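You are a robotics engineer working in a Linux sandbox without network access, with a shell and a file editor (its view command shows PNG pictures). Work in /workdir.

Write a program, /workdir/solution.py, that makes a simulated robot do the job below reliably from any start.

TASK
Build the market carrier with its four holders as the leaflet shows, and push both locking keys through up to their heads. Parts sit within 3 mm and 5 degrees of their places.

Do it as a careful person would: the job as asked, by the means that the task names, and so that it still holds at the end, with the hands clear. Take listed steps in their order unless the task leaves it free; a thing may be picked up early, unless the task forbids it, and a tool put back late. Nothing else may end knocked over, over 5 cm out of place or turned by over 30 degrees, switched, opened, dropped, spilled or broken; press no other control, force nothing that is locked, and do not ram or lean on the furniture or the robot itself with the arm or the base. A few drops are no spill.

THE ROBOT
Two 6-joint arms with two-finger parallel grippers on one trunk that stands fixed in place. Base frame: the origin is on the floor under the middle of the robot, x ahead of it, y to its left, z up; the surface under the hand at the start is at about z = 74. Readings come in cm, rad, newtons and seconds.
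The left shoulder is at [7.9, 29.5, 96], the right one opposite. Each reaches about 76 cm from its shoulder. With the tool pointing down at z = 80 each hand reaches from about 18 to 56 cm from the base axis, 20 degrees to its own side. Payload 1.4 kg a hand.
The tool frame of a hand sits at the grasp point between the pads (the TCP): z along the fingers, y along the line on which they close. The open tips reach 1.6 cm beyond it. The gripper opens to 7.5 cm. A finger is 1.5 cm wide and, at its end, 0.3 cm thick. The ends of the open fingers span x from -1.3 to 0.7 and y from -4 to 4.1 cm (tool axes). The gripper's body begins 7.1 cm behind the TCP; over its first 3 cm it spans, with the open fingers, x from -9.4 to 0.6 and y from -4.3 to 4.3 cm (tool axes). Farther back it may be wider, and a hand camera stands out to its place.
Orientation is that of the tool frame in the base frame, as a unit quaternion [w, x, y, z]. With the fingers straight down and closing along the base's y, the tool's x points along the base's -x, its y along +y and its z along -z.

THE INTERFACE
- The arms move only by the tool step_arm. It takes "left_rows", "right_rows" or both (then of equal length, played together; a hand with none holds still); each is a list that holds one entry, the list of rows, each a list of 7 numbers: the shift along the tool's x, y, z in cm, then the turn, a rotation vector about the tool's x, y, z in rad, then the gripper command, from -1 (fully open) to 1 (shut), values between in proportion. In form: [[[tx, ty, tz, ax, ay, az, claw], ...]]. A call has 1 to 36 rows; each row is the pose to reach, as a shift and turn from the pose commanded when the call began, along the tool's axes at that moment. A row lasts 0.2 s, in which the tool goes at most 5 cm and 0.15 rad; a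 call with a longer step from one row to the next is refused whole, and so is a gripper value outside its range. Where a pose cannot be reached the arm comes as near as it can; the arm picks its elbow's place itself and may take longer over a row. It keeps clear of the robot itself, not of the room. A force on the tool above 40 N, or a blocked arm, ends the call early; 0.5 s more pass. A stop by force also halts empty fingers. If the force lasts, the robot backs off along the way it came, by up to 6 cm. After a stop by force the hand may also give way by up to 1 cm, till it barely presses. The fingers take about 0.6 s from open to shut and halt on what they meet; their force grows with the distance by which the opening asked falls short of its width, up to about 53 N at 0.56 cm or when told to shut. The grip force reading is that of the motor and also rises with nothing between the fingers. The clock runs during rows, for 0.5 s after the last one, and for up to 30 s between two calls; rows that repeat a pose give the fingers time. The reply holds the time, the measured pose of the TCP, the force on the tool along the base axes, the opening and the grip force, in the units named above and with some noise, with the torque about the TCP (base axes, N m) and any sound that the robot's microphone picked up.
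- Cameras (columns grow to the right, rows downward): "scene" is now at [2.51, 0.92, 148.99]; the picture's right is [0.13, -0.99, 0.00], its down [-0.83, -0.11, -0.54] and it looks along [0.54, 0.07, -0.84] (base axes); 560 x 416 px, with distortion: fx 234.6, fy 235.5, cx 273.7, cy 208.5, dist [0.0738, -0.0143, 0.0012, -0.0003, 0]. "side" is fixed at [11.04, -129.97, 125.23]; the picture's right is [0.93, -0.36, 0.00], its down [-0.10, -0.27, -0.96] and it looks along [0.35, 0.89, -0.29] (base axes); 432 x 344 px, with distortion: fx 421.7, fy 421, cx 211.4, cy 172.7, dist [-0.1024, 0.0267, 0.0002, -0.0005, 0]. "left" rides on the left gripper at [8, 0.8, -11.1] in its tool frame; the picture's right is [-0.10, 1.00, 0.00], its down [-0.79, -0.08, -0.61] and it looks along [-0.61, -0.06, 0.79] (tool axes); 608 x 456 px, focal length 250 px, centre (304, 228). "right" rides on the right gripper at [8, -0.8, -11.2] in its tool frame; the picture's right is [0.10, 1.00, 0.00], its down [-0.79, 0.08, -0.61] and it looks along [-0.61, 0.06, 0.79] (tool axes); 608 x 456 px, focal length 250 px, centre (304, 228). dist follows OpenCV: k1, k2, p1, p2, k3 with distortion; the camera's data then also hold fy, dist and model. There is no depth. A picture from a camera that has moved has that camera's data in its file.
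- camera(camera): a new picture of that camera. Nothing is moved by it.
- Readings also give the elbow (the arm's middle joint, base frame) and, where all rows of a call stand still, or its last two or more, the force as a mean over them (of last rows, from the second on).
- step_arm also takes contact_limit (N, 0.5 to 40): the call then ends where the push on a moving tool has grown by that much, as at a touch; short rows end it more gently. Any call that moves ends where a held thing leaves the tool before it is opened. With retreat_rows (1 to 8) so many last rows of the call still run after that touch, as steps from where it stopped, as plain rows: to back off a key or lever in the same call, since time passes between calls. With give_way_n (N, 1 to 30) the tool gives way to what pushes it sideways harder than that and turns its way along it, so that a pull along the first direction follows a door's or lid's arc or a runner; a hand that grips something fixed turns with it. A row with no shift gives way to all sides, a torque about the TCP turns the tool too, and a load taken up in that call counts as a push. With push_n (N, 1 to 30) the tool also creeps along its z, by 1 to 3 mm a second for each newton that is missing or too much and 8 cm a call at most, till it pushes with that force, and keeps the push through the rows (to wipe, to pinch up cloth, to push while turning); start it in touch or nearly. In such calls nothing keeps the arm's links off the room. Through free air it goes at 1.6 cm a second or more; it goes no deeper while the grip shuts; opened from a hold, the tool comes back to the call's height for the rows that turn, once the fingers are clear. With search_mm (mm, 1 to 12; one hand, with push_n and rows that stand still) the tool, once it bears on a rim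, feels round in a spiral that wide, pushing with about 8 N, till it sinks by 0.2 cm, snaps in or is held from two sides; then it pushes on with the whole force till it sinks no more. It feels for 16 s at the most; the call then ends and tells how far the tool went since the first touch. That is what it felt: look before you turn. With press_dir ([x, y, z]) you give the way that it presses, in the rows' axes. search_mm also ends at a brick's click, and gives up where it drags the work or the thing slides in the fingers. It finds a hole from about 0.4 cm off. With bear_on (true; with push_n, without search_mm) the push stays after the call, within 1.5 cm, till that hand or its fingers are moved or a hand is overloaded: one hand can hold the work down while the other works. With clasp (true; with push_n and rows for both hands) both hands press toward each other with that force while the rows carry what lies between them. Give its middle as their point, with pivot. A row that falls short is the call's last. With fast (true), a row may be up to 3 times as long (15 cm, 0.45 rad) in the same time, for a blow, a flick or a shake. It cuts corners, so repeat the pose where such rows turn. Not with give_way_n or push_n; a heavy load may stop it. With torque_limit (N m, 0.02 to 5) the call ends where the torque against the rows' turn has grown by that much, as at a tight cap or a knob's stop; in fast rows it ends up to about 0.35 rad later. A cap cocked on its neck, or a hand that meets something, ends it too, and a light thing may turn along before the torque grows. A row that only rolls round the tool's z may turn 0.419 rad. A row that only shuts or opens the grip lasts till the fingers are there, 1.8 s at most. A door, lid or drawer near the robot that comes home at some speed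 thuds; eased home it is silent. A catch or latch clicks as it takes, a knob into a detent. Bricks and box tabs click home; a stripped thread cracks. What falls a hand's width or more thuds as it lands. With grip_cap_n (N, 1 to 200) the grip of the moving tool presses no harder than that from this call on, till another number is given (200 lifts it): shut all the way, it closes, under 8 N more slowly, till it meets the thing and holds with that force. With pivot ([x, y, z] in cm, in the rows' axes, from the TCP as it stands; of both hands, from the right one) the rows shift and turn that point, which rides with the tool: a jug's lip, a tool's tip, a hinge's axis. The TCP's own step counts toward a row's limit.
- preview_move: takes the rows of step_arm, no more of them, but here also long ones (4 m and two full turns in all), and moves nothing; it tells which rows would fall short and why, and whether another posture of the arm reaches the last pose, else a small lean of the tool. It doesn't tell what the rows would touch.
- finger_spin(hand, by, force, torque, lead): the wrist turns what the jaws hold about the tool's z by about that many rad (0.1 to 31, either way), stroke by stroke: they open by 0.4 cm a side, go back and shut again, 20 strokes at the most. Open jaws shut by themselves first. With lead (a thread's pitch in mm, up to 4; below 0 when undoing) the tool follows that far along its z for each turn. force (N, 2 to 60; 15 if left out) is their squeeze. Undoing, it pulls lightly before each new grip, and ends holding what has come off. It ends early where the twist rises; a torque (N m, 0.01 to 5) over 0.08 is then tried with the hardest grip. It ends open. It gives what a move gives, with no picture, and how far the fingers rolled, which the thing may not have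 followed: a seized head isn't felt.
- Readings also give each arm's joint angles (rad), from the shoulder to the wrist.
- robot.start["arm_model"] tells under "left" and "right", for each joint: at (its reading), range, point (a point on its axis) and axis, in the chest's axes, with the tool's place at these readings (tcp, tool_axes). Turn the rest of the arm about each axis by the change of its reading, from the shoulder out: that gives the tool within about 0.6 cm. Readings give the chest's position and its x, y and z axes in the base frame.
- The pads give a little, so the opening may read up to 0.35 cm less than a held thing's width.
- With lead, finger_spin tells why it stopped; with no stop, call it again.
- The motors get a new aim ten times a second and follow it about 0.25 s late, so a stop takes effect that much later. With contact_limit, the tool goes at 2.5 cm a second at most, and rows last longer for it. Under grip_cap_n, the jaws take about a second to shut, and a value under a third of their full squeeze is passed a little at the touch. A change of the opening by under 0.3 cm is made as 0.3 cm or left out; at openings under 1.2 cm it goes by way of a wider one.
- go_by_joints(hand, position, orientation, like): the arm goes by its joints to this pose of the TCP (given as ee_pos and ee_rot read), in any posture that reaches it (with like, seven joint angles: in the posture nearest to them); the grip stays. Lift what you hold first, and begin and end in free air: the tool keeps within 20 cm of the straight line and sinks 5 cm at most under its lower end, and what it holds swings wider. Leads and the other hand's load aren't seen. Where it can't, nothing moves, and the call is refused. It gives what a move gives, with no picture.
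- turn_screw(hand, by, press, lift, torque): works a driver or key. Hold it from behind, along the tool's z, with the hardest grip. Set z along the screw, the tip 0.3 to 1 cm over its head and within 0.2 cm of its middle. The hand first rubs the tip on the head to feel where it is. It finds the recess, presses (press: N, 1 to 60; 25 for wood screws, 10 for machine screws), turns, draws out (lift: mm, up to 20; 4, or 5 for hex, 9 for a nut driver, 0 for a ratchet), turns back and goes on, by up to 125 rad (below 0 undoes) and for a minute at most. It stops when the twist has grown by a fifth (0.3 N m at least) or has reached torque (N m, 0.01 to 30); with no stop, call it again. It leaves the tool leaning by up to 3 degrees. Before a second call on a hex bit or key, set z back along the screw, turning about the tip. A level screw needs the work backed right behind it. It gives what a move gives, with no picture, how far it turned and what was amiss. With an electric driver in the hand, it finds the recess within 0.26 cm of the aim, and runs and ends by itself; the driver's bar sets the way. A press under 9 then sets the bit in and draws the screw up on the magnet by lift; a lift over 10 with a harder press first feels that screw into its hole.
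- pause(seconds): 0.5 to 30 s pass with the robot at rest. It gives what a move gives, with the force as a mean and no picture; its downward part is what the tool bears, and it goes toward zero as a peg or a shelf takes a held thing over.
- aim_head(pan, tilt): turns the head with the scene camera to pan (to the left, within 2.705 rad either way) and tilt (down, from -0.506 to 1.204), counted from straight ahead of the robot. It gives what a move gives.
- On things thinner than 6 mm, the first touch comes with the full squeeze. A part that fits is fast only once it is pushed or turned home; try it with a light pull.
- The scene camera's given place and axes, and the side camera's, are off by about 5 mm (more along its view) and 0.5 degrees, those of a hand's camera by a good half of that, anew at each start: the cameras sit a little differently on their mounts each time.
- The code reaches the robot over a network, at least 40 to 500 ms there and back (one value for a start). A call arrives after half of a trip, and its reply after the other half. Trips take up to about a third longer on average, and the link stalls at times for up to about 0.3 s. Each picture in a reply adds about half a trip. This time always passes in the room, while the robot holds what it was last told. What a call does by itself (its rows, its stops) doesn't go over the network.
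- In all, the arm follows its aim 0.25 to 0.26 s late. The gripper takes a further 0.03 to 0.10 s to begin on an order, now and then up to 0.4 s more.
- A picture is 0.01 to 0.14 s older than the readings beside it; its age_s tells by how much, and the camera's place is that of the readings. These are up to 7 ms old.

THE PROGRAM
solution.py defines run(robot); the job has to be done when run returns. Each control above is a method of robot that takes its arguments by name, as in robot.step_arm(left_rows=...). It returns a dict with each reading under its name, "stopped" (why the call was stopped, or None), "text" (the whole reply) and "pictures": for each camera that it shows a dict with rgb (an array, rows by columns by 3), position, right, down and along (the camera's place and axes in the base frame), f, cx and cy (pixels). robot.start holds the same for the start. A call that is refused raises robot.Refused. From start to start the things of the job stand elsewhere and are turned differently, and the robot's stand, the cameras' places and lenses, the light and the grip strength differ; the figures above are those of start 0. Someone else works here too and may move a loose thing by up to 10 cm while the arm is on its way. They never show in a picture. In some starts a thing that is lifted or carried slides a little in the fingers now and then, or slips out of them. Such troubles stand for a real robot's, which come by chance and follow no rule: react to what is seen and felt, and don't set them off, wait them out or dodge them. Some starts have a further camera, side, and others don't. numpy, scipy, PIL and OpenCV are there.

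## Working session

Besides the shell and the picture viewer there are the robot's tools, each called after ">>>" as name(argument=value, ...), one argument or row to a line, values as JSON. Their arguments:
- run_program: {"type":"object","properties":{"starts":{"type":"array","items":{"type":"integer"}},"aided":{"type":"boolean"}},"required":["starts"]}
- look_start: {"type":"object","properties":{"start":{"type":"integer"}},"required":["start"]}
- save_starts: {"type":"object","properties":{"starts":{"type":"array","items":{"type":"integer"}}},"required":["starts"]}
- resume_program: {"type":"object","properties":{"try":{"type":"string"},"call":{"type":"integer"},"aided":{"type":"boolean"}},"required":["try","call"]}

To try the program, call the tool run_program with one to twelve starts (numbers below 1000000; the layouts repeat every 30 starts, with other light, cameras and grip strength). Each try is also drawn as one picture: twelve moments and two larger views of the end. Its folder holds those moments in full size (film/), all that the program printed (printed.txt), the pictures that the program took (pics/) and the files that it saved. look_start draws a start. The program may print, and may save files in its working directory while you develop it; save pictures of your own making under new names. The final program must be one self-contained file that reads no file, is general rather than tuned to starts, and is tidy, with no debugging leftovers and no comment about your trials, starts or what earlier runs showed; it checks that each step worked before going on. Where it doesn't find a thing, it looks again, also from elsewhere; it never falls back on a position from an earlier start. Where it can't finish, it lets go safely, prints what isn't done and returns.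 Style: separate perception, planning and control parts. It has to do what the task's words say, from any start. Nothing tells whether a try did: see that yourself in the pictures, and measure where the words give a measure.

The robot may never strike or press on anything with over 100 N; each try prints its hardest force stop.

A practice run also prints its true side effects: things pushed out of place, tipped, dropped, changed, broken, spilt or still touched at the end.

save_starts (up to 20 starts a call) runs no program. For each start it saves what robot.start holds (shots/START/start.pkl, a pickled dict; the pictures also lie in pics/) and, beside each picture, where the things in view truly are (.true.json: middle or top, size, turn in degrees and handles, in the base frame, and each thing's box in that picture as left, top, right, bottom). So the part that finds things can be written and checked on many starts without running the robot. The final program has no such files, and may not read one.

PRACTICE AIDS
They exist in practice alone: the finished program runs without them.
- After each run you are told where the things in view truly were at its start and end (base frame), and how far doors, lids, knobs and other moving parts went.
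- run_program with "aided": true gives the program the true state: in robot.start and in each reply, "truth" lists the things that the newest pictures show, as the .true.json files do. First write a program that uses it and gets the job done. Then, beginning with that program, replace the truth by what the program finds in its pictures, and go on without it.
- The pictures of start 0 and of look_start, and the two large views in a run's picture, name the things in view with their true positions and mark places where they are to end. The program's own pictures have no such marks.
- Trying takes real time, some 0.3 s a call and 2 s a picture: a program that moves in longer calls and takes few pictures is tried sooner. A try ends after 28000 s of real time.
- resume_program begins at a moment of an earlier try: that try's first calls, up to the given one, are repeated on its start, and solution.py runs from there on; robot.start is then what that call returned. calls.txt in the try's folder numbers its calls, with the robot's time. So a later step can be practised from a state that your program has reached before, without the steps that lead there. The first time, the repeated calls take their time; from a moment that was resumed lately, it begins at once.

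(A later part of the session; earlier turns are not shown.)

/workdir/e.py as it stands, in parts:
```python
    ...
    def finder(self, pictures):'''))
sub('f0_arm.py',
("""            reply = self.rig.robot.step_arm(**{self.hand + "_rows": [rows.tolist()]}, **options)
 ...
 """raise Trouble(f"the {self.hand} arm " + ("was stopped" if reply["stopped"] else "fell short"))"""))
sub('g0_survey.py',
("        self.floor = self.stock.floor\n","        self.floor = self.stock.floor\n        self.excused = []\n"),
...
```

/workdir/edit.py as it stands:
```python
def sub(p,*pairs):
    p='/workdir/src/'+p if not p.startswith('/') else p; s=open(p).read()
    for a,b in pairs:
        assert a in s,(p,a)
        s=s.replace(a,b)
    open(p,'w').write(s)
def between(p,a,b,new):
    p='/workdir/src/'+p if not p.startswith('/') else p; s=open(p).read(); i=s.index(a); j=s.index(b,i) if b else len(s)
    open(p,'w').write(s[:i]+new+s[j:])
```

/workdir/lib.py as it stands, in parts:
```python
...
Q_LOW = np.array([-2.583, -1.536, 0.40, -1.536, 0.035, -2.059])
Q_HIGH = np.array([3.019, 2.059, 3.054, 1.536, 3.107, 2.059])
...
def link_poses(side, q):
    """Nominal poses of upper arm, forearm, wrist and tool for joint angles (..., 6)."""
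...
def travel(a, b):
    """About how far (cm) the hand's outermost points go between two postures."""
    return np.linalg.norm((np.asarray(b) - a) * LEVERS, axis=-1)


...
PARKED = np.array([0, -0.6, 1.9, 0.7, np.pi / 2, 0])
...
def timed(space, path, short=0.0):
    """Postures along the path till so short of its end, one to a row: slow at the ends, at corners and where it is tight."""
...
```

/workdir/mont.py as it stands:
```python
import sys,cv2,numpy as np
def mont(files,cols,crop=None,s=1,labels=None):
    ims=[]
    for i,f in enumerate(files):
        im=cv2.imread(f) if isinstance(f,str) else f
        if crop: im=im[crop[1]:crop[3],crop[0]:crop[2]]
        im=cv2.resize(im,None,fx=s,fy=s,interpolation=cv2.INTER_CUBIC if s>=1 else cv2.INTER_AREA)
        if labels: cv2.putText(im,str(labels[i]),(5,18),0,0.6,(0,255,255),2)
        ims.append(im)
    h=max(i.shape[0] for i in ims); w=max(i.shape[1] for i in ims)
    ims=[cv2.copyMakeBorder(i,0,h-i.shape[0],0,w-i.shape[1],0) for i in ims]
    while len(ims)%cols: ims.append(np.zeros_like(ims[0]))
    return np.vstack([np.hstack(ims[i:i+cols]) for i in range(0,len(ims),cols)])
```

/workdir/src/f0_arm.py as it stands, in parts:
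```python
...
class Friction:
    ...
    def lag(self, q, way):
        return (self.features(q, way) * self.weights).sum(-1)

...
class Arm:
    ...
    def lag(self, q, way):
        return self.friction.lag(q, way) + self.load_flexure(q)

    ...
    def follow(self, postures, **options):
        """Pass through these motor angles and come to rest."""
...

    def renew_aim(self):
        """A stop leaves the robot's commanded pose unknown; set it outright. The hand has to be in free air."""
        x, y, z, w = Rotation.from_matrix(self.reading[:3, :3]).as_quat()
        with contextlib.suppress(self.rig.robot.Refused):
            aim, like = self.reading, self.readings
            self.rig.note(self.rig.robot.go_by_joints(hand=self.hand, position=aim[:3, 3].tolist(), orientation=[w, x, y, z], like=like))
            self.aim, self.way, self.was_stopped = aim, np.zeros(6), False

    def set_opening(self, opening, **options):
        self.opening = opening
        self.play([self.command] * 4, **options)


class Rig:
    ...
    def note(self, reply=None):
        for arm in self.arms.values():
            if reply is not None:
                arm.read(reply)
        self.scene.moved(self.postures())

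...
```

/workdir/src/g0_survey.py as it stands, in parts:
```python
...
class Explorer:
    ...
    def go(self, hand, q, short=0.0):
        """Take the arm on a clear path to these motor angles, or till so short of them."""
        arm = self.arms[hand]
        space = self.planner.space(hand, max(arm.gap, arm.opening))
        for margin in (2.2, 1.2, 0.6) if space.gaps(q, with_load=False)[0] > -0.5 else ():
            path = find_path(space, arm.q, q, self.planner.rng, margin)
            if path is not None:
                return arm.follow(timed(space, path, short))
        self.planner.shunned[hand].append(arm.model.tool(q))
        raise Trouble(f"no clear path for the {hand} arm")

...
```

```bash
cd /workdir && cat src/e2_planner.py
```

```text
# ======================================================================================
# Planning: where to look from, how to hold a part, and where to put it by
# ======================================================================================

PARKED = np.array([0, -0.6, 1.9, 0.7, np.pi / 2, 0])
TAKING_PLAY, LEAVING_PLAY, LIFT = 1.5, 0.9, 3.5
TWISTS = (0.0, -0.2, 0.2, -0.4, 0.4)
WORKPLACE, FORECOURT = 45.0, 19.5


@dataclasses.dataclass
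class Hold:
    """How a hand takes a thing: the grasp on the thing's twin, the fingers' gap, and the shift that the hand comes from."""

    thing: Thing
    hand: str
    twin: np.ndarray
    grasp: np.ndarray
    width: float
    gap: float
    cost: float
    coming: np.ndarray

    def tool(self, T):
        """The tool's pose for the thing at T."""
        return T @ self.twin @ self.grasp


def opening(width, play):
    return float(np.clip(width + play, 1.3, FULL_GAP))


def stretch(q):
    """A cost that grows as the elbow straightens, where the hand is ever harder to place."""
    return 0.08 / (q[..., 2] - 0.24) ** 3


def twisted(tools, angle):
    """Tool poses turned about the plumb line through their pads."""
    pads = turn(2, np.zeros(tools.shape[:-2]), apply(tools, PAD_MIDDLE))
    return pads @ turn(2, angle) @ inverse(pads) @ tools


def surroundings(middle):
    """The table with this middle, and the walls and the shelf that stand just beyond its edges."""
    (near, right), (far, left) = middle - TABLE_HALF, middle + TABLE_HALF
    return [span(near, far, right, left, 60, TABLE_TOP), span(-40, far + 20, left + 1, left + 20, 0, 200),
            span(far + 1, far + 20, right, left, 0, 200), span(middle[0] - 9, far, right - 30, right - 3, 0, 200)]


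def moved_boxes(T, boxes):
    return [(T @ box, half) for box, half in boxes]


def timed(space, path, short=0.0):
    """Postures along the path till so short of its end, one to a row: slow at the ends, at corners and where it is tight."""
    q = np.vstack([path[0]] + [between(a, b, 0.5)[1:] for a, b in zip(path, path[1:])])
    q = q[:max(2, np.flatnonzero(travel(q, q[-1]) >= short).max(initial=0) + 1)]
    along = np.r_[0, np.cumsum(travel(q[:-1], q[1:]))]
    speed = np.interp(along, along[::4], np.clip(0.7 + 1.2 * space.gaps(q[::4]), 1.0, 5.0))
    for corner in path:
        speed[travel(q, corner).argmin()] = 1.5
    speed[[0, -1]] = 1.0
    speed = np.sqrt((speed ** 2 + 2.0 * np.abs(along[:, None] - along)).min(1))
    time = np.r_[0, np.cumsum(np.diff(along) / speed[1:])]
    rows = np.linspace(0, time[-1], int(time[-1]) + 2)[1:]
    return np.transpose([np.interp(rows, time, column) for column in q.T])


class Planner:
    def __init__(self, scene, lenses):
        self.scene, self.lenses, self.rng = scene, lenses, np.random.default_rng(2)
        self.room = [span(14, 110, -70, 70, 60, TABLE_TOP), span(0, 110, 48, 70, 0, 200), span(35, 110, -70, -49, 0, 200)]
        self.unexplored = [span(14, 110, -70, 70, 60, 100.5)]
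        self.supposed, self.ignored = [], []
        self.shunned = {hand: [] for hand in SIDE}

    @contextlib.contextmanager
    def supposing(self, boxes=(), without=()):
        """Plan as if these boxes were there, and these things were not."""
        before = self.supposed, self.ignored
        self.supposed, self.ignored = [*before[0], *boxes], [*before[1], *without]
        try:
            yield
        finally:
            self.supposed, self.ignored = before

    def boxes(self, without=()):
        """The room, and the things that aren't in a hand or left out."""
        things = [t for t in self.scene.known() if t not in (*without, *self.ignored) and t.parent not in SIDE]
        return self.room + self.unexplored + self.supposed + [
            box for thing in things for box in moved_boxes(self.scene.pose(thing), thing.shape.boxes)]

    def space(self, hand, gap, without=(), other_q=None):
        """The room for one arm and its load, with the other arm as it stands or at other_q."""
        other = OTHER[hand]
        links = self.scene.arms[other].links(self.scene.postures[other][0] if other_q is None else other_q)
        robot = TRUNK + [box for link, boxes in zip(links, LIMB_BOXES) for box in moved_boxes(link, boxes)]
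        load, beside = self.scene.held(hand), self.scene.held(other)
        if beside is not None and beside not in without:
            robot += moved_boxes(links[3] @ beside.local, beside.shape.boxes)
        spheres = load and np.c_[apply(load.local, load.shape.spheres[:, :3]), load.shape.spheres[:, 3]]
        return Space(self.scene.arms[hand], self.boxes(without), robot, gap, spheres)

    def viewpoints(self, hand, target, side, distance, scatter, strictness=4.0, around=0.0):
        """Clear postures whose camera sees the target and so far around it from about that side, the best first."""
        count, model = 1500, self.scene.arms[hand]
        sides = unit(unit(side) + scatter * self.rng.normal(size=(count, 3)))
        distances = distance * self.rng.uniform(0.85, 1.3, count)
        rays = unit(self.rng.uniform((-0.45, -0.55, 1), (0.45, -0.25 + around / 60, 1), (count, 3)))
        aiming = unit(rays - sides) * np.pi
        cameras = (from_vector(np.c_[target + sides * distances[:, None], aiming])
                   @ from_vector(np.c_[0 * rays, rays * self.rng.uniform(-np.pi, np.pi, (count, 1))]))
        q = model.solve(cameras @ inverse(model.seat()))
        margins = limit_margin(q)
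        costs = strictness * (1 - sides @ unit(side)) + distances / distance - np.minimum(margins, 0.4)
        patch = np.array(list(itertools.product((-1, -0.4, 0.4, 1), (-1, -0.4, 0.4, 1), (0, 0.8))))
        x, y, deep = np.moveaxis(apply(inverse(cameras), target + around * patch), -1, 0)
        costs -= 3 * ((np.abs(x) < 1.15 * deep) & (np.abs(y) < 0.87 * deep) & (y < 1.1 * np.abs(x) - 0.12 * deep)).mean(1)
        chosen = np.flatnonzero(margins > 0.12)
        chosen = chosen[np.argsort(costs[chosen])[:300]]
        if not len(chosen):
            return q[:0]
        gaps = self.space(hand, self.scene.postures[hand][2]).gaps(q[chosen], 2.5)
        costs = costs[chosen] - 0.3 * gaps + travel(q[chosen], self.scene.postures[hand][0]) / 300
        return q[chosen[np.argsort(costs)[gaps[np.argsort(costs)] > 1.5]]]

    def rate(self, hand, thing, poses, play, wanted=None, twist=0.0):
        """The cost of each grasp for taking the thing through these poses, with the fingers opened by play at the first."""
        options = grasps(thing.shape)
        costs = np.full(len(options.costs), np.inf)
        if wanted is not None and not wanted.any():
            return costs
        tools = twisted(np.array(poses)[:, None] @ options.poses, twist)
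        tools[:, [] if wanted is None else ~wanted] = np.nan
        q = self.scene.arms[hand].solve(tools)
        margins = limit_margin(q).min(0)
        usable = margins > 0.08
        for width in np.unique(options.widths[usable]):
            chosen = np.flatnonzero(usable & (options.widths == width))
            gaps = self.space(hand, opening(width, play), [thing], PARKED).gaps(q[0, chosen], 1.5, False)
            shut = self.space(hand, width, [thing], PARKED)
            for row in q[1:]:
                gaps[gaps > 0.12] = np.minimum(gaps[gaps > 0.12], shut.gaps(row[chosen[gaps > 0.12]], 1.5, False))
            chosen, gaps = chosen[gaps > 0.12], gaps[gaps > 0.12]
            costs[chosen] = 0.15 / gaps + 0.12 / margins[chosen] + stretch(q[:, chosen]).max(0)
        for T in self.shunned[hand]:
            costs += 2 * (np.abs((tools - T) / (0.3, 0.3, 0.3, 3.5)).max((2, 3)) < 1).any(0)
        return costs

    def retreat(self, hand, thing, T, grasp, gap, twist=0.0):
        """A straight shift that takes the open hand clear of the thing at T, or None."""
        tool, model = T @ grasp, self.scene.arms[hand]
        space, spheres = self.space(hand, gap, [thing], PARKED), hand_spheres(gap)
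        own = Obstacles(moved_boxes(T, thing.shape.boxes))
        back, up = -tool[:3, 2], unit(UP - tool[:3, 1] * tool[2, 1])
        tool = twisted(tool, twist)
        for direction in (back, unit(back + up), up):
            shifts = turn(2, np.zeros(20), np.outer(np.arange(1, 21) * 0.5, direction))
            around = space.gaps(model.solve(shifts @ tool), 1.5, False)
            free = np.flatnonzero(np.minimum(own.gaps(shifts @ tool, spheres), around + 0.3) > 1.0)
            if len(free) and around[:free[0]].min(initial=1) > 0.1:
                passing = apply(inverse(T) @ shifts[:free[0] + 1] @ tool, spheres[:, :3])
                if all((thing.shape.distance(points) - spheres[:, 3]).min() > 0.05 for points in passing):
                    return shifts[free[0]]
        return None

    def taking(self, hand, thing, T, wanted=None, twists=TWISTS[:1]):
        """Costs of the grasps (columns) for lifting the thing from T, for each twist and twin (rows).

        With a twist the fingers come askew, and turn the thing into line as they shut.
        """
        return np.array([10 * abs(twist) + self.rate(hand, thing, [T @ twin, shift(z=LIFT) @ T @ twin],
                                                     TAKING_PLAY + 6 * abs(twist), wanted, twist)
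                         for twist in twists for twin in thing.shape.twins])

    def any_taking(self, thing):
        """Costs {hand: table} for lifting the thing from where it is, askew if there is no other way; or None."""
        for twists in (TWISTS[:1], TWISTS):
            costs = {hand: self.taking(hand, thing, self.scene.pose(thing), None, twists) + grasps(thing.shape).costs for hand in SIDE}
            if self.hold(thing, costs, []):
                return costs
        return None

    def giving(self, hand, thing, seat, T):
        """Costs of the grasps for fitting the thing into the seat at T."""
        return (self.rate(hand, thing, [T @ seat.last, T @ seat.mouth, T @ seat.approach], LEAVING_PLAY)
                + grasps(thing.shape).costs)

    def hold(self, thing, costs, goals):
        """The cheapest of the grasps {hand: costs} that the hand can come to and go from, or None."""
        options, T = grasps(thing.shape), self.scene.pose(thing)
        ranked = sorted((cost, hand, *index) for hand, table in costs.items()
                        for index, cost in np.ndenumerate(table) if cost < np.inf)
        for cost, hand, row, i in ranked[:25]:
            twist, twin = list(itertools.product(TWISTS, thing.shape.twins))[row]
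            grasp, width = options.poses[i], options.widths[i]
            gap = opening(width, TAKING_PLAY + 6 * abs(twist))
            coming = self.retreat(hand, thing, T @ twin, grasp, gap, twist)
            if coming is not None and all(
                    self.retreat(hand, thing, goal, grasp, opening(width, LEAVING_PLAY)) is not None for goal in goals):
                twin = inverse(T) @ twisted(T @ twin @ grasp, twist) @ inverse(grasp)
                return Hold(thing, hand, twin, grasp, width, gap, cost, coming)
        return None

    def direct(self, thing, T, give):
        """A hold that takes the thing from where it is to T by one of the given grasps, or None."""
        here = self.scene.pose(thing)
        return self.hold(thing, {hand: costs + self.taking(hand, thing, here, costs < np.inf)
                                 for hand, costs in give.items()}, [T])

    def can_take(self, thing):
        return self.any_taking(thing) is not None

    def spots(self, thing, rests):
        """Poses at which the thing could rest on the table, well clear of all else; many lie square to the robot."""
        count, shape = 8000, thing.shape
        places = np.c_[self.rng.uniform((23, -50), (58, 50), (count, 2)), np.full(count, TABLE_TOP)]
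        headings = self.rng.integers(4, size=count) * np.pi / 2 + self.rng.normal(size=count) * self.rng.choice((0.05, 1), count)
        poses = turn(2, headings, places) @ self.rng.choice([rest @ twin for rest in rests for twin in shape.twins], count)
        table, half = self.room[0]
        corners = (apply(poses, cuboid(*np.c_[shape.low, shape.high])) - table[:3, 3])[..., :2]
        poses[:, :2, 3] += np.maximum(1 - half[:2] - corners.min(1), 0) + np.minimum(half[:2] - 1 - corners.max(1), 0)
        gaps = Obstacles(self.boxes([thing])[1:]).gaps(poses, shape.spheres, 3.0)
        return poses[np.argsort(-gaps, kind="stable")[:(gaps > 1.3).sum()]]

    def leaving(self, hand, thing, spot, wanted):
        """Costs of the wanted grasps for putting the thing down at the spot."""
        return self.rate(hand, thing, [spot, shift(z=LIFT) @ spot], LEAVING_PLAY, wanted)

    def by_way_of_table(self, thing, give, reserved=(), harmless=lambda: True):
        """A hold, and a spot from which one of the given grasps can take the thing on; or None.

        The spot lies outside the reserved boxes, and harmless() is true with the thing there.
        """
        take, found = self.any_taking(thing), []
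        if take is None:
            return None
        with self.supposing(reserved):
            spots = self.spots(thing, thing.shape.stable)
        for spot in spots[:800]:
            costs = {hand: table + self.leaving(hand, thing, spot, table.min(0) < np.inf) for hand, table in take.items()}
            if min(table.min() for table in costs.values()) == np.inf:
                continue
            with self.supposing(reserved):
                onward = min((table + self.taking(hand, thing, spot, table < np.inf)).min() for hand, table in give.items())
            hold = self.hold(thing, costs, [spot]) if onward < np.inf else None
            with self.supposing(moved_boxes(spot, thing.shape.boxes), [thing]):
                if hold and harmless():
                    found.append((hold.cost + 1.5 * onward, onward < 5, hold, spot))
            if sum(ready for _, ready, *_ in found) >= 8 or len(found) >= 60:
                break
        return min(found, key=lambda item: item[0])[2:] if found else None

    def resting_place(self, hold):
        """A spot at which the hand can put down what it holds, if possible so that it can be taken again."""
        thing, hand, found = hold.thing, hold.hand, []
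        wanted = (grasps(thing.shape).poses == hold.grasp).all((1, 2))
        for rests in (thing.shape.stable, thing.shape.rests):
            for spot in self.spots(thing, rests)[:600]:
                cost = self.leaving(hand, thing, spot, wanted).min()
                if cost < np.inf and self.retreat(hand, thing, spot, hold.grasp, opening(hold.width, LEAVING_PLAY)) is not None:
                    found.append((cost + 2 * (spot[2, 2] < 0.9), spot))
                if len(found) >= 12:
                    break
            if found:
                return min(found, key=lambda item: item[0])[1]
        raise Trouble(f"there is no place to put the {thing.name} down")

    def track(self, floor, goal):
        """Boxes that the floor passes through when it slides to the goal."""
        return [box for T in blend(self.scene.pose(floor), goal, np.linspace(0, 1, 5)) for box in moved_boxes(T, FLOOR.boxes)]

    def touched_by(self, boxes, things, margin):
        obstacles = Obstacles(boxes)
        return [t for t in things if obstacles.gaps(self.scene.pose(t)[None], t.shape.spheres)[0] < margin]

    def workplaces(self, floor):
        """Poses of the floor at which the arms reach all of its seats: the best, and one that leaves room before it."""
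        here, others = self.scene.pose(floor), [t for t in self.scene.known() if t.parent is None and t is not floor]
        table, half = self.room[0]

        def cost(goal):
            in_way = self.touched_by(self.track(floor, goal), others, 1.5)
            return sum(100 if t.shape is RACK else 1 for t in in_way) + 0.3 * (goal[0, 3] + abs(goal[1, 3]) / 3)

        for nearest in (WORKPLACE, max(WORKPLACE, table[0, 3] - half[0] + FORECOURT)):
            if here[0, 3] > nearest + 3:
                yield min((shift(x - here[0, 3], y) @ here for x in nearest + np.arange(3)
                           for y in np.arange(-2, 3) * 0.15 * (here[0, 3] - x)), key=cost)

    def squeeze(self, key, T, gap):
        """A hold on a started key and its tenon, as on a key that is home at T, with the fingers open by this gap."""
        tools, ranked = over_shaft(-0.275, SQUEEZE_WIDTH), []
        spaces = {hand: self.space(hand, gap, [key], PARKED) for hand in SIDE}
        for hand in SIDE:
            space = spaces[hand]
            q = space.model.solve(T @ tools)
            gaps = space.gaps(q, 1.5)
            ranked += [(0.15 / gaps[i] + 0.12 / limit_margin(q[i]) + 0.5 * abs(tools[i, 1, 2]), hand, i)
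                       for i in np.flatnonzero((gaps > 0.12) & (limit_margin(q) > 0.08))]
        for cost, hand, i in sorted(ranked):
            for direction in (UP, -(T @ tools[i])[:3, 2]):
                way = np.array([shift(*direction * far) @ T @ tools[i] for far in (1, 2, 3)])
                if spaces[hand].gaps(spaces[hand].model.solve(way), 1.5).min() > 0.12:
                    return Hold(key, hand, inverse(self.scene.pose(key)) @ T, tools[i], SQUEEZE_WIDTH, gap, cost, shift(*direction * 3))
        raise Trouble(f"no way to squeeze the {key.name} home")

    def ranked_ways(self, hold, seat, T):
        """The ways into the seat at T that are in reach, the roomiest first."""
        space, rated = self.space(hold.hand, hold.width, [hold.thing]), []
        for way in seat.ways():
            q = space.model.solve(T @ np.array([stop.pose for stop in way]) @ inverse(hold.thing.local))
            room, margin = space.gaps(q, 1.0, False).min(), limit_margin(q).min()
            if margin > 0.04 and room > -0.5:
                rated.append((min(room, 5 * margin), way))
        if not rated:
            raise Trouble(f"the {hold.thing.name}'s seat is out of reach")
        return [way for _, way in sorted(rated, key=lambda item: -item[0])]

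    def lookouts(self, hold, T):
        """Postures from which the free hand sees the held thing at T well and from another side, the best first."""
        scene, thing, hand = self.scene, hold.thing, OTHER[hold.hand]
        working = scene.arms[hold.hand].solve(T @ inverse(thing.local))
        target = apply(T, thing.shape.middle * (1, 1, 0.6))
        other_side = unit(apply(T @ inverse(thing.local), scene.arms[hold.hand].seat()[:3, 3]) - target)
        for distance in (19 + 0.5 * thing.shape.radius, 34):
            views = self.viewpoints(hand, target, (-0.5, 0.6 * SIDE[hand], 0.7), distance, 0.55, 0.0)
            views = views[self.space(hand, 0, [], working).gaps(views) > 3.0][:25]
            if len(views):
                break
        merits = []
        for q in views:
            picture = self.lenses[hand]
            picture.postures = {hand: (q, 0.0, 0.0), hold.hand: (working, 0.0, hold.width)}
            screens = scene.screens(picture)
            seen = [len(scene.sight(picture, t, screens)) for t in (thing, scene.things[0])]
            side = unit(scene.camera(picture)[:3, 3] - target)
            merits.append(seen[0] * min(seen[1] + 20, 120) * np.linalg.norm(np.cross(side, other_side)))
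        return views[np.argsort(merits)[::-1]]
```

```bash
cd /workdir && cat dev.py off.py sw1.py edit.py
```

```text
import pickle,time,traceback,os,base64,zlib
np.set_printoptions(suppress=True,linewidth=200,precision=2)
LOG=[]; NP=[0]; CUR={}
class Spy:
    def __init__(s,r): s.r=r; s.start=r.start; s.Refused=r.Refused; s.truth=r.start.get('truth'); s.t=0; s.n=0
    def __getattr__(s,k):
        def f(**kw):
            rep=getattr(s.r,k)(**kw); s.n+=1
            if rep.get('truth'): s.truth=rep['truth']
            s.t=rep.get('t',s.t)
            if k in('step_arm','go_by_joints'):
                extra={a:b for a,b in rep.items() if not a.startswith(('left_','right_','chest','head')) and 'allow a turn' not in a and 'stops so far' not in a and a not in('t','text','pictures','truth','stopped')}
                if extra or rep['stopped']: say('    !',s.n,rep['stopped'],extra)
            return rep
        return f
def say(*a):
    with open('trace.txt','a') as f: print(*a,file=f)
def overlay(sc,pic,name):
    s=2; im=cv2.resize(pic.rgb[:,:,::-1],None,fx=s,fy=s,interpolation=cv2.INTER_CUBIC); im=np.uint8(255*(im/255)**.75); scr=sc.screens(pic)
    for t in sc.known():
        si=sc.sight(pic,t,scr)
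        for u in si.traced(EYE)[0]: cv2.circle(im,tuple(np.int32(((u+.5)*s-.5)*16)),14,(0,255,0) if t in pic.fits else (255,0,255),-1,cv2.LINE_AA,4)
    cv2.imwrite(name,im,[cv2.IMWRITE_JPEG_QUALITY,80])
def hook(cls,name,before=None,after=None):
    f=getattr(cls,name)
    def g(s,*a,**k):
        if before: before(s,*a,**k)
        r=f(s,*a,**k)
        if after: after(s,r,*a,**k)
        return r
    setattr(cls,name,g)
def fmt(T):
    v=to_vector(T); return '[%.1f %.1f %.1f|%.1f %.1f %.1f]'%(*v[:3]*10,*np.degrees(v[3:]))
def state(x,tag,force=False):
    if 'seat' not in CUR: return say('    %s #%d'%(tag,x.rig.robot.n))
    h,seat=CUR['hold'],CUR['seat']; arm=x.arms[h.hand]
    if not h.thing.known: return
    say('    %s #%d'%(tag,x.rig.robot.n),fmt(x.offset(h.thing,seat)),'sway%s'%((x.seat_pose(seat)-x.planned_pose(seat))[:3,3]@x.planned_pose(seat)[:3,:3]*10).round(1) if seat.bearers else '','F%s'%arm.force.round() if force else '')
def a_look(x,pic,cam):
    if x.planner.unexplored: return
    NP[0]+=1
    if cam!='scene' or pic.misses: overlay(x.scene,pic,'o%03d.jpg'%NP[0])
    pass; th=x.scene.held('left') or x.scene.held('right') or (CUR['hold'].thing if 'hold' in CUR else None)
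    g=lambda t:'%d/%d'%(pic.fits[t].hits,pic.fits[t].count) if t in pic.fits else 'MISS' if t in pic.misses else '-'
    state(x,'o%d%s %s fl %s'%(NP[0],cam[0],g(th) if th else '',g(x.floor))+''.join(' !'+t.name.split()[-1][:3]+'*'*int(t.missed) for t in pic.misses))
def b_reach(x,hold):
    CUR.pop('seat',None); CUR['hold']=hold; T=hold.tool(x.scene.pose(hold.thing))
    say('REACH #%d t%.0f'%(x.rig.robot.n,x.rig.robot.t),hold.thing.name,T[:3,3].round(1),hold.hand,'c%.2f w%.1f'%(hold.cost,hold.width),apply(hold.grasp,PAD_MIDDLE).round(1),'z',T[:3,2].round(1))
def a_reach(x,r,hold): say('    at',fmt(shift(*-PAD_MIDDLE)@inverse(hold.tool(x.scene.pose(hold.thing)))@x.arms[hold.hand].tool()@shift(*PAD_MIDDLE)))
def a_pick(x,r,hold): say('    held',fmt(inverse(shift(*PAD_MIDDLE))@hold.thing.local@hold.grasp@shift(*PAD_MIDDLE)),'gap',x.arms[hold.hand].gap)
def b_insert(x,hold,seat): CUR.update(hold=hold,seat=seat,tries=0); say('  INSERT',seat.place[:3,3].round(1),'z',(x.seat_pose(seat)@hold.grasp)[:3,2].round(1))
def truth_of(x,thing):
    m=apply(x.scene.pose(thing),thing.shape.middle); c=[t for t in x.rig.robot.truth or [] if np.linalg.norm(m-t['centre'])<2.5 and t['name'].split()[-1]==thing.name.split()[-1]]
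    return (c[0]['centre'],c[0]['yaw'],c[0]['tilt'],c[0]['foot_top_z']) if c else ()
def a_insert(x,r,hold,seat): say('  DONE',hold.thing.name,'tries',CUR['tries'],'short %.2f'%seat.short,*truth_of(x,hold.thing)); CUR.pop('seat')
def b_go_in(x,*a): CUR['tries']+=1; say('   try',CUR['tries'])
def a_play(arm,r,*a,**k): LOG.append((arm.rig.robot.n,arm.hand,arm.command,arm.q,arm.way,arm.force,arm.gap,getattr(arm.rig.scene.held(arm.hand),'name',None)))
def snap(x):
    sc=x.scene; ix=lambda t:t if t is None or t in SIDE else sc.things.index(t)
    return dict(arms={h:dict({k:v for k,v in vars(a).items() if k not in('rig','friction')},fr=vars(a.friction)) for h,a in x.arms.items()},
        models={h:(m.nominal_seat,m.errors) for h,m in sc.arms.items()},head=sc.head,cov=sc.covariance,things=[(ix(t.parent),t.local) for t in sc.things],
        table=x.stock.table,leaflet=x.stock.leaflet,seats=[(ix(s.thing),s.short) for s in x.seats],n=x.rig.robot.n)
def save(x):
    if x.hold is None and x.seats and x.rig.robot.n!=CUR.get('saved'): CUR['saved']=x.rig.robot.n; pickle.dump(snap(x),open('s%04d.pkl'%x.rig.robot.n,'wb'))
def restore(robot,d):
    spy=Spy(robot); spy.start=dict(robot.start,pictures={h:robot.camera(camera=h)['pictures'][h] for h in SIDE}); spy.n=d['n']+2
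    if 'left_ee_pos' not in spy.start: spy.start.update({k:v for k,v in robot.pause(seconds=.5).items() if k!='pictures'}); spy.n+=1
    x=Builder(spy); sc=x.scene; th=lambda i:i if i is None or i in SIDE else sc.things[i]
    for h,a in x.arms.items():
        v=dict(d['arms'][h]); vars(a.friction).update(v.pop('fr')); vars(a).update(v); sc.arms[h].nominal_seat,sc.arms[h].errors=d['models'][h]
    sc.head,sc.covariance,sc.postures=d['head'],d['cov'],x.rig.postures()
    for t,(p,l) in zip(sc.things,d['things']): t.parent,t.local=th(p),l
    x.stock.table,x.stock.leaflet=d['table'],d['leaflet']; sc.furniture=[(LEAFLET,d['leaflet'],.3)]
    x.planner.room=surroundings(d['table'])+moved_boxes(d['leaflet'],LEAFLET.boxes); x.planner.unexplored=[]
    x.seats=leaflet_seats(np.sign(sc.pose(x.floor)[0,1]))
    for s,(t,short) in zip(x.seats,d['seats']): s.thing,s.short=th(t),short
    return x
hook(Explorer,'look',after=a_look); hook(Handler,'reach',b_reach,a_reach); hook(Handler,'pick',after=a_pick); hook(Fitter,'insert',b_insert,a_insert); hook(Fitter,'go_in',b_go_in)
hook(Fitter,'work_in',lambda x,*a:state(x,'start'),lambda x,r,*a:state(x,'worked %s'%r,True)); hook(Arm,'play',after=a_play)
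hook(Handler,'set_down',lambda x,h,s:say('  SET',s[:3,3].round(1),'up%.0f'%s[2,2])); hook(Handler,'slide_floor',lambda x,g:say('SLIDE',g[:3,3].round(1)))
hook(Fitter,'squeeze_home',lambda x,s:say('SQUEEZE short %.2f'%s.short),lambda x,r,s:say('  DONE squeeze short %.2f'%s.short,'gaps',[round(l[6],2) for l in LOG[-6:]],*truth_of(x,s.thing)))
hook(Explorer,'find_again',lambda x,*ts:[say('FIND #%d'%x.rig.robot.n,t.name,x.scene.pose(t)[:3,3].round(1)) for t in ts],lambda x,r,*ts:[say('  FOUND',x.scene.pose(t)[:3,3].round(1),'up%.1f'%x.scene.pose(t)[2,2]) for t in ts])
hook(Explorer,'confirm',after=lambda x,r,t:say('  CONFIRM',t.name,x.scene.pose(t)[:3,3].round(1),'up%.1f'%x.scene.pose(t)[2,2],r))
def a_survey(x,r):
    out=[]
    for t in x.rig.robot.start.get('truth') or []:
        d=min([np.linalg.norm(apply(x.scene.pose(k),k.shape.middle)-t['centre']) for k in x.scene.known() if k.name.split()[-1]==t['name'].split()[-1]]+[99])
        if d>.8: out.append('%s %.1f'%(t['name'],d))
    say('SURVEY #%d missing'%x.rig.robot.n,[t.name for t in x.stock.missing()],'off',out,'least seen',sorted((t.seen,t.name[-5:]) for t in x.scene.known())[:2])
hook(Explorer,'survey',after=a_survey)
hook(Builder,'recover',lambda x:(CUR.pop('seat',None),say('RECOVER #%d'%x.rig.robot.n)))
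hook(Builder,'misplaced',after=lambda x,r:say('FINAL',[NAMES[s.shape] for s in r],*[NAMES[s.shape].split()[-1][:3]+fmt(inverse(x.planned_pose(s))@x.scene.pose(s.thing)) for s in x.seats[12:]]))
for m in ('fill','draw_in','finish'): hook(Builder,m,lambda x,*a:save(x))
_print=print
def print(*a,**k):
    _print(*a,**k)
    if not k: say('>>',*a)
_run=run
def run(robot):
    spy=Spy(robot)
    try: _run(spy)
    finally: pickle.dump(LOG,open('log.pkl','wb')); print('calls',spy.n,'t',spy.t)
# offline: a Builder from a snapshot
import sys,glob,pickle,importlib,cat
open('/workdir/lib.py','w').write(cat.source())
from lib import *
import lib
np.set_printoptions(suppress=True,linewidth=200,precision=2)
class R:
    class Refused(Exception): pass
    def __init__(s): s.start=pickle.load(open('/workdir/shots/2/start.pkl','rb'))
def load(run,n):
    d=pickle.load(open(glob.glob('/workdir/runs/%s*/s%04d.pkl'%(run,n))[0],'rb'))
    x=Builder(R()); sc=x.scene; th=lambda i:i if i is None or i in SIDE else sc.things[i]
    for h,a in x.arms.items():
        v=dict(d['arms'][h]); vars(a.friction).update(v.pop('fr')); vars(a).update(v); sc.arms[h].nominal_seat,sc.arms[h].errors=d['models'][h]
    sc.head,sc.covariance,sc.postures=d['head'],d['cov'],x.rig.postures()
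    for t,(p,l) in zip(sc.things,d['things']): t.parent,t.local=th(p),l
    x.stock.table,x.stock.leaflet=d['table'],d['leaflet']; sc.furniture=[(LEAFLET,d['leaflet'],.3)]
    x.planner.room=surroundings(d['table'])+moved_boxes(d['leaflet'],LEAFLET.boxes); x.planner.unexplored=[]
    x.seats=leaflet_seats(np.sign(sc.pose(x.floor)[0,1]))
    for s,(t,short) in zip(x.seats,d['seats']): s.thing,s.short=th(t),short
    return x
def listing(x):
    for t in x.scene.known(): print(t.name,x.scene.pose(t)[:3,3].round(1),getattr(t.parent,'name',t.parent))
import json,os
def pics_of(run):
    d=glob.glob('/workdir/runs/%s*'%run)[0]; L=pickle.load(open(d+'/log.pkl','rb'))
    ns=[int(l.split()[0]) for l in open(d+'/calls.txt') if l.split()[-1]=='camera']
    fs=[f for f in sorted(glob.glob(d+'/pics/*.png'),key=lambda f:int(os.path.basename(f).split('_')[0])) if not os.path.basename(f).startswith('000')]
    for n,f in zip(ns,fs):
        cam=f[:-4].split('_')[-1]; j=f[:-4]+'.json'
        if os.path.exists(j): data=json.load(open(j)); pics_of.last[cam]=data
        else: data=pics_of.last[cam]
        post={h:[(l[3],l[4],l[6]) for l in L if l[1]==h and l[0]<=n][-1] for h in SIDE}
        yield n,(lambda cam=cam,data=data,f=f,post=post:Picture(cam,dict(data,rgb=cv2.imread(f)[:,:,::-1]),post))
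pics_of.last={}
def fresh(run,snapn):
    x=load(run,snapn); sc=x.scene
    for t in sc.things: t.local=t.parent=None
    for m in sc.arms.values(): m.errors[:]=0
    sc.head[:]=0; sc.covariance=np.diag(sc.SPREAD**2); sc.furniture=[]; x.stock.table=None
    return x
def overlay(sc,pic,s=1):
    im=cv2.resize(pic.rgb[:,:,::-1],None,fx=s,fy=s,interpolation=cv2.INTER_CUBIC); im=np.uint8(255*(im/255)**.75); scr=sc.screens(pic)
    for t in sc.known():
        for u in sc.sight(pic,t,scr).traced(EYE)[0]: cv2.circle(im,tuple(np.int32(((u+.5)*s-.5)*16)),14,(0,255,0) if t in pic.fits else (255,0,255),-1,cv2.LINE_AA,4)
    return im
def pics2(run,x,lo=0,hi=10**9):
    """pictures with postures from their own json (and the log, where there is one)"""
    d=glob.glob('/workdir/runs/%s*'%run)[0]; L=pickle.load(open(d+'/log.pkl','rb')) if os.path.exists(d+'/log.pkl') else []
    ns=[int(l.split()[0]) for l in open(d+'/calls.txt') if l.split()[-1]=='camera']
    fs=[f for f in sorted(glob.glob(d+'/pics/*.png'),key=lambda f:int(os.path.basename(f).split('_')[0])) if not os.path.basename(f).startswith('000')]
    last={c:json.load(open(d+'/pics/000_%s.json'%c)) for c in('scene','left','right')}; out=[]
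    for n,f in zip(ns,fs):
        cam=f[:-4].split('_')[-1]; j=f[:-4]+'.json'
        if os.path.exists(j): last[cam]=json.load(open(j))
        if not lo<=n<=hi: continue
        post={h:([(PARKED,np.zeros(6),0)]+[(l[3],l[4],l[6]) for l in L if l[1]==h and l[0]<=n])[-1] for h in SIDE}
        p=Picture(cam,dict(last[cam],rgb=cv2.imread(f)[:,:,::-1].copy()),post); p.n=n
        if cam in SIDE: post[cam]=(joint_angles(SIDE[cam],p.given@inverse(x.scene.arms[cam].nominal_seat)),*post[cam][1:])
        out.append(p)
    return out
from off import *
from mont import mont
import time
def texture(p):
    level=np.log(cv2.GaussianBlur(p.colour,(0,0),0.6)+14).mean(2)
    return level-cv2.GaussianBlur(level,(0,0),2.5)
def sweep(outlooks,centre,half,top,CELL=.12,RISE=.25,W=2.5):
    grid=np.float32(np.stack(np.meshgrid(*[np.arange(c-half,c+half,CELL) for c in centre],[0.],indexing='ij'),-1)[:,:,0])
    hs=np.arange(TABLE_TOP-.5,top,RISE); tex=[texture(o.picture) for o in outlooks]; A=[]
    for z in hs:
        total=energy=count=0
        for o,t in zip(outlooks,tex):
            pix,deep,framed,vis=o.locate(grid+np.float32(UP*z))
            r,c=o.picture.cells(pix); vis=framed&(deep<o.depth[r//4,c//4]+1.0)
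            patch=cv2.remap(t,np.float32(pix),None,cv2.INTER_LINEAR)
            patch=patch/np.sqrt(cv2.GaussianBlur(patch*patch,(0,0),W)+.008**2)*vis
            total=total+patch; energy=energy+patch*patch; count=count+vis
        A.append(cv2.GaussianBlur(np.float32((total*total-energy)/np.maximum(count*(count-1),6)),(0,0),W))
    return grid,hs,np.array(A)
def case(run,snap,lo,hi,drop):
    x=load(run,snap); sc=x.scene
    for t in sc.known():
        if drop(t,sc.pose(t)): t.local=None
    P=[p for p in pics2(run,x,lo,hi)]
    for p in P: sc.moved(p.postures); sc.observe(p)
    return x,P
def show(x,P,centre,top=84):
    sc=x.scene; O=[Outlook(sc,p) for p in P if p.camera!='scene']; t0=time.time()
    grid,hs,A=sweep(O,centre,16,top); print('t',time.time()-t0,len(O))
    best=A.max(0); z=hs[A.argmax(0)]
    pts=np.dstack([grid[...,:2],z]); good=best>.55
    d=np.full(z.shape,9.); d[good]=z[good]-TABLE_TOP
    for t in sc.known(): d[good]=np.minimum(d[good],t.shape.distance(apply(inverse(sc.pose(t)),pts[good])))
    col=cv2.applyColorMap(np.uint8(np.clip((z-74)/(top-74),0,1)*255),cv2.COLORMAP_TURBO)
    ims=[np.uint8(np.clip(best,0,1)*255)[...,None].repeat(3,2),col*good[...,None],col*(good&(d>.6))[...,None]]
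    o=O[0]; pix=o.locate(grid+UP*77)[0]; ims.insert(0,cv2.remap(o.picture.rgb[:,:,::-1].copy(),np.float32(pix),None,1))
    return [np.ascontiguousarray(i[::-1,::-1]) for i in ims]
if __name__=='__main__':
    ims=[]
    x,P=case('025_start8',94,0,41,lambda t,T:t.shape is UPRIGHT and T[0,3]>75); ims+=show(x,P,(40,-28))
    x,P=case('025_start7',413,429,450,lambda t,T:t.shape is LONG and abs(T[1,3]+23.5)<1); ims+=show(x,P,(54,-22))
    x,P=case('025_start1',118,139,157,lambda t,T:t.shape is BLOCK and abs(T[1,3]-44.3)<1 and T[0,3]<45); ims+=show(x,P,(55,-2))
    cv2.imwrite('v.jpg',mont(ims,4,s=1.15),[1,90])
def sub(p,*pairs):
    p='/workdir/src/'+p if not p.startswith('/') else p; s=open(p).read()
    for a,b in pairs:
        assert a in s,(p,a)
        s=s.replace(a,b)
    open(p,'w').write(s)
def between(p,a,b,new):
    p='/workdir/src/'+p if not p.startswith('/') else p; s=open(p).read(); i=s.index(a); j=s.index(b,i) if b else len(s)
    open(p,'w').write(s[:i]+new+s[j:])
```

```bash
cd /workdir && cat > ed8.py <<'EOF'
from edit import sub, between
# ---- aim keeping
between('f0_arm.py','    def renew_aim(self):','    def set_opening','''    def keep_aim(self):
        """Set the robot's commanded pose outright where it has parted from the aim. The hand has to be in free air.

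        That happens at a stop, and without a word where the robot keeps a row clear of its own body.
        """
        if self.was_stopped or np.abs(self.command - self.q - self.lag(self.q, self.way)).max() > 0.022:
            aim = link_poses(self.side, np.clip(self.q + self.lag(self.q, np.zeros(6)), Q_LOW + 0.01, Q_HIGH - 0.01))[3]
            x, y, z, w = Rotation.from_matrix(aim[:3, :3]).as_quat()
            with contextlib.suppress(self.rig.robot.Refused):
                self.rig.note(self.rig.robot.go_by_joints(hand=self.hand, position=aim[:3, 3].tolist(),
                                                          orientation=[w, x, y, z], like=self.readings))
                self.aim, self.way, self.was_stopped = aim, np.zeros(6), False

''')
sub('g0_survey.py',('''                return arm.follow(timed(space, path, short))
''','''                arm.follow(timed(space, path, short))
                return arm.keep_aim()
'''),('''        arm = self.arms[hand]
        if travel(arm.q, PARKED) > 5:
            self.go(hand, PARKED)
        if arm.was_stopped:
            arm.renew_aim()
''','''        if travel(self.arms[hand].q, PARKED) > 5:
            self.go(hand, PARKED)
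'''))
EOF
python3 ed8.py; cat lagscan.py; cat mont.py | head -20; ls runs/025*start7/ | head -8; cat cat.py
```

```text
import pickle,sys,glob,numpy as np
from lib import *
np.set_printoptions(suppress=True,linewidth=200,precision=0)
for d in sys.argv[1:]:
    try: L=pickle.load(open(d+'/log.pkl','rb'))
    except FileNotFoundError: continue
    out=[]
    for hand in SIDE:
        R=[l for l in L if l[1]==hand]; fr=Friction(); prev=None; rows=[]
        for n,h,c,q,w,f,g,held in R:
            if prev is not None and travel(prev,q)>12:
                rows.append((n,np.abs(c-q-fr.lag(q,np.sign(c-q))).max()*1e3))
            prev=q
        r=np.array(rows); 
        seg=[int(np.median(r[(r[:,0]>=a)&(r[:,0]<a+100),1])) if ((r[:,0]>=a)&(r[:,0]<a+100)).any() else '-' for a in range(0,int(r[-1,0])+1,100)]
        out.append(hand[0]+' '+' '.join(map(str,seg))+' max %d'%r[:,1].max())
    print(d[5:],' | '.join(out))
import sys,cv2,numpy as np
def mont(files,cols,crop=None,s=1,labels=None):
    ims=[]
    for i,f in enumerate(files):
        im=cv2.imread(f) if isinstance(f,str) else f
        if crop: im=im[crop[1]:crop[3],crop[0]:crop[2]]
        im=cv2.resize(im,None,fx=s,fy=s,interpolation=cv2.INTER_CUBIC if s>=1 else cv2.INTER_AREA)
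        if labels: cv2.putText(im,str(labels[i]),(5,18),0,0.6,(0,255,255),2)
        ims.append(im)
    h=max(i.shape[0] for i in ims); w=max(i.shape[1] for i in ims)
    ims=[cv2.copyMakeBorder(i,0,h-i.shape[0],0,w-i.shape[1],0) for i in ims]
    while len(ims)%cols: ims.append(np.zeros_like(ims[0]))
    return np.vstack([np.hstack(ims[i:i+cols]) for i in range(0,len(ims),cols)])
calls.txt
film
film.png
log.pkl
o002.jpg
o003.jpg
o004.jpg
o005.jpg
import glob,sys
def source(upto='z'):
    return '\n\n'.join(open(f).read().strip('\n')+'\n' for f in sorted(glob.glob('/workdir/src/*.py')) if f.split('/')[-1]<upto)
if __name__=='__main__':
    open('/workdir/lib.py','w').write(source())
    extra=''.join('\n\n'+open(f).read() for f in sys.argv[1:])
    open('/workdir/solution.py','w').write(source()+extra)
```

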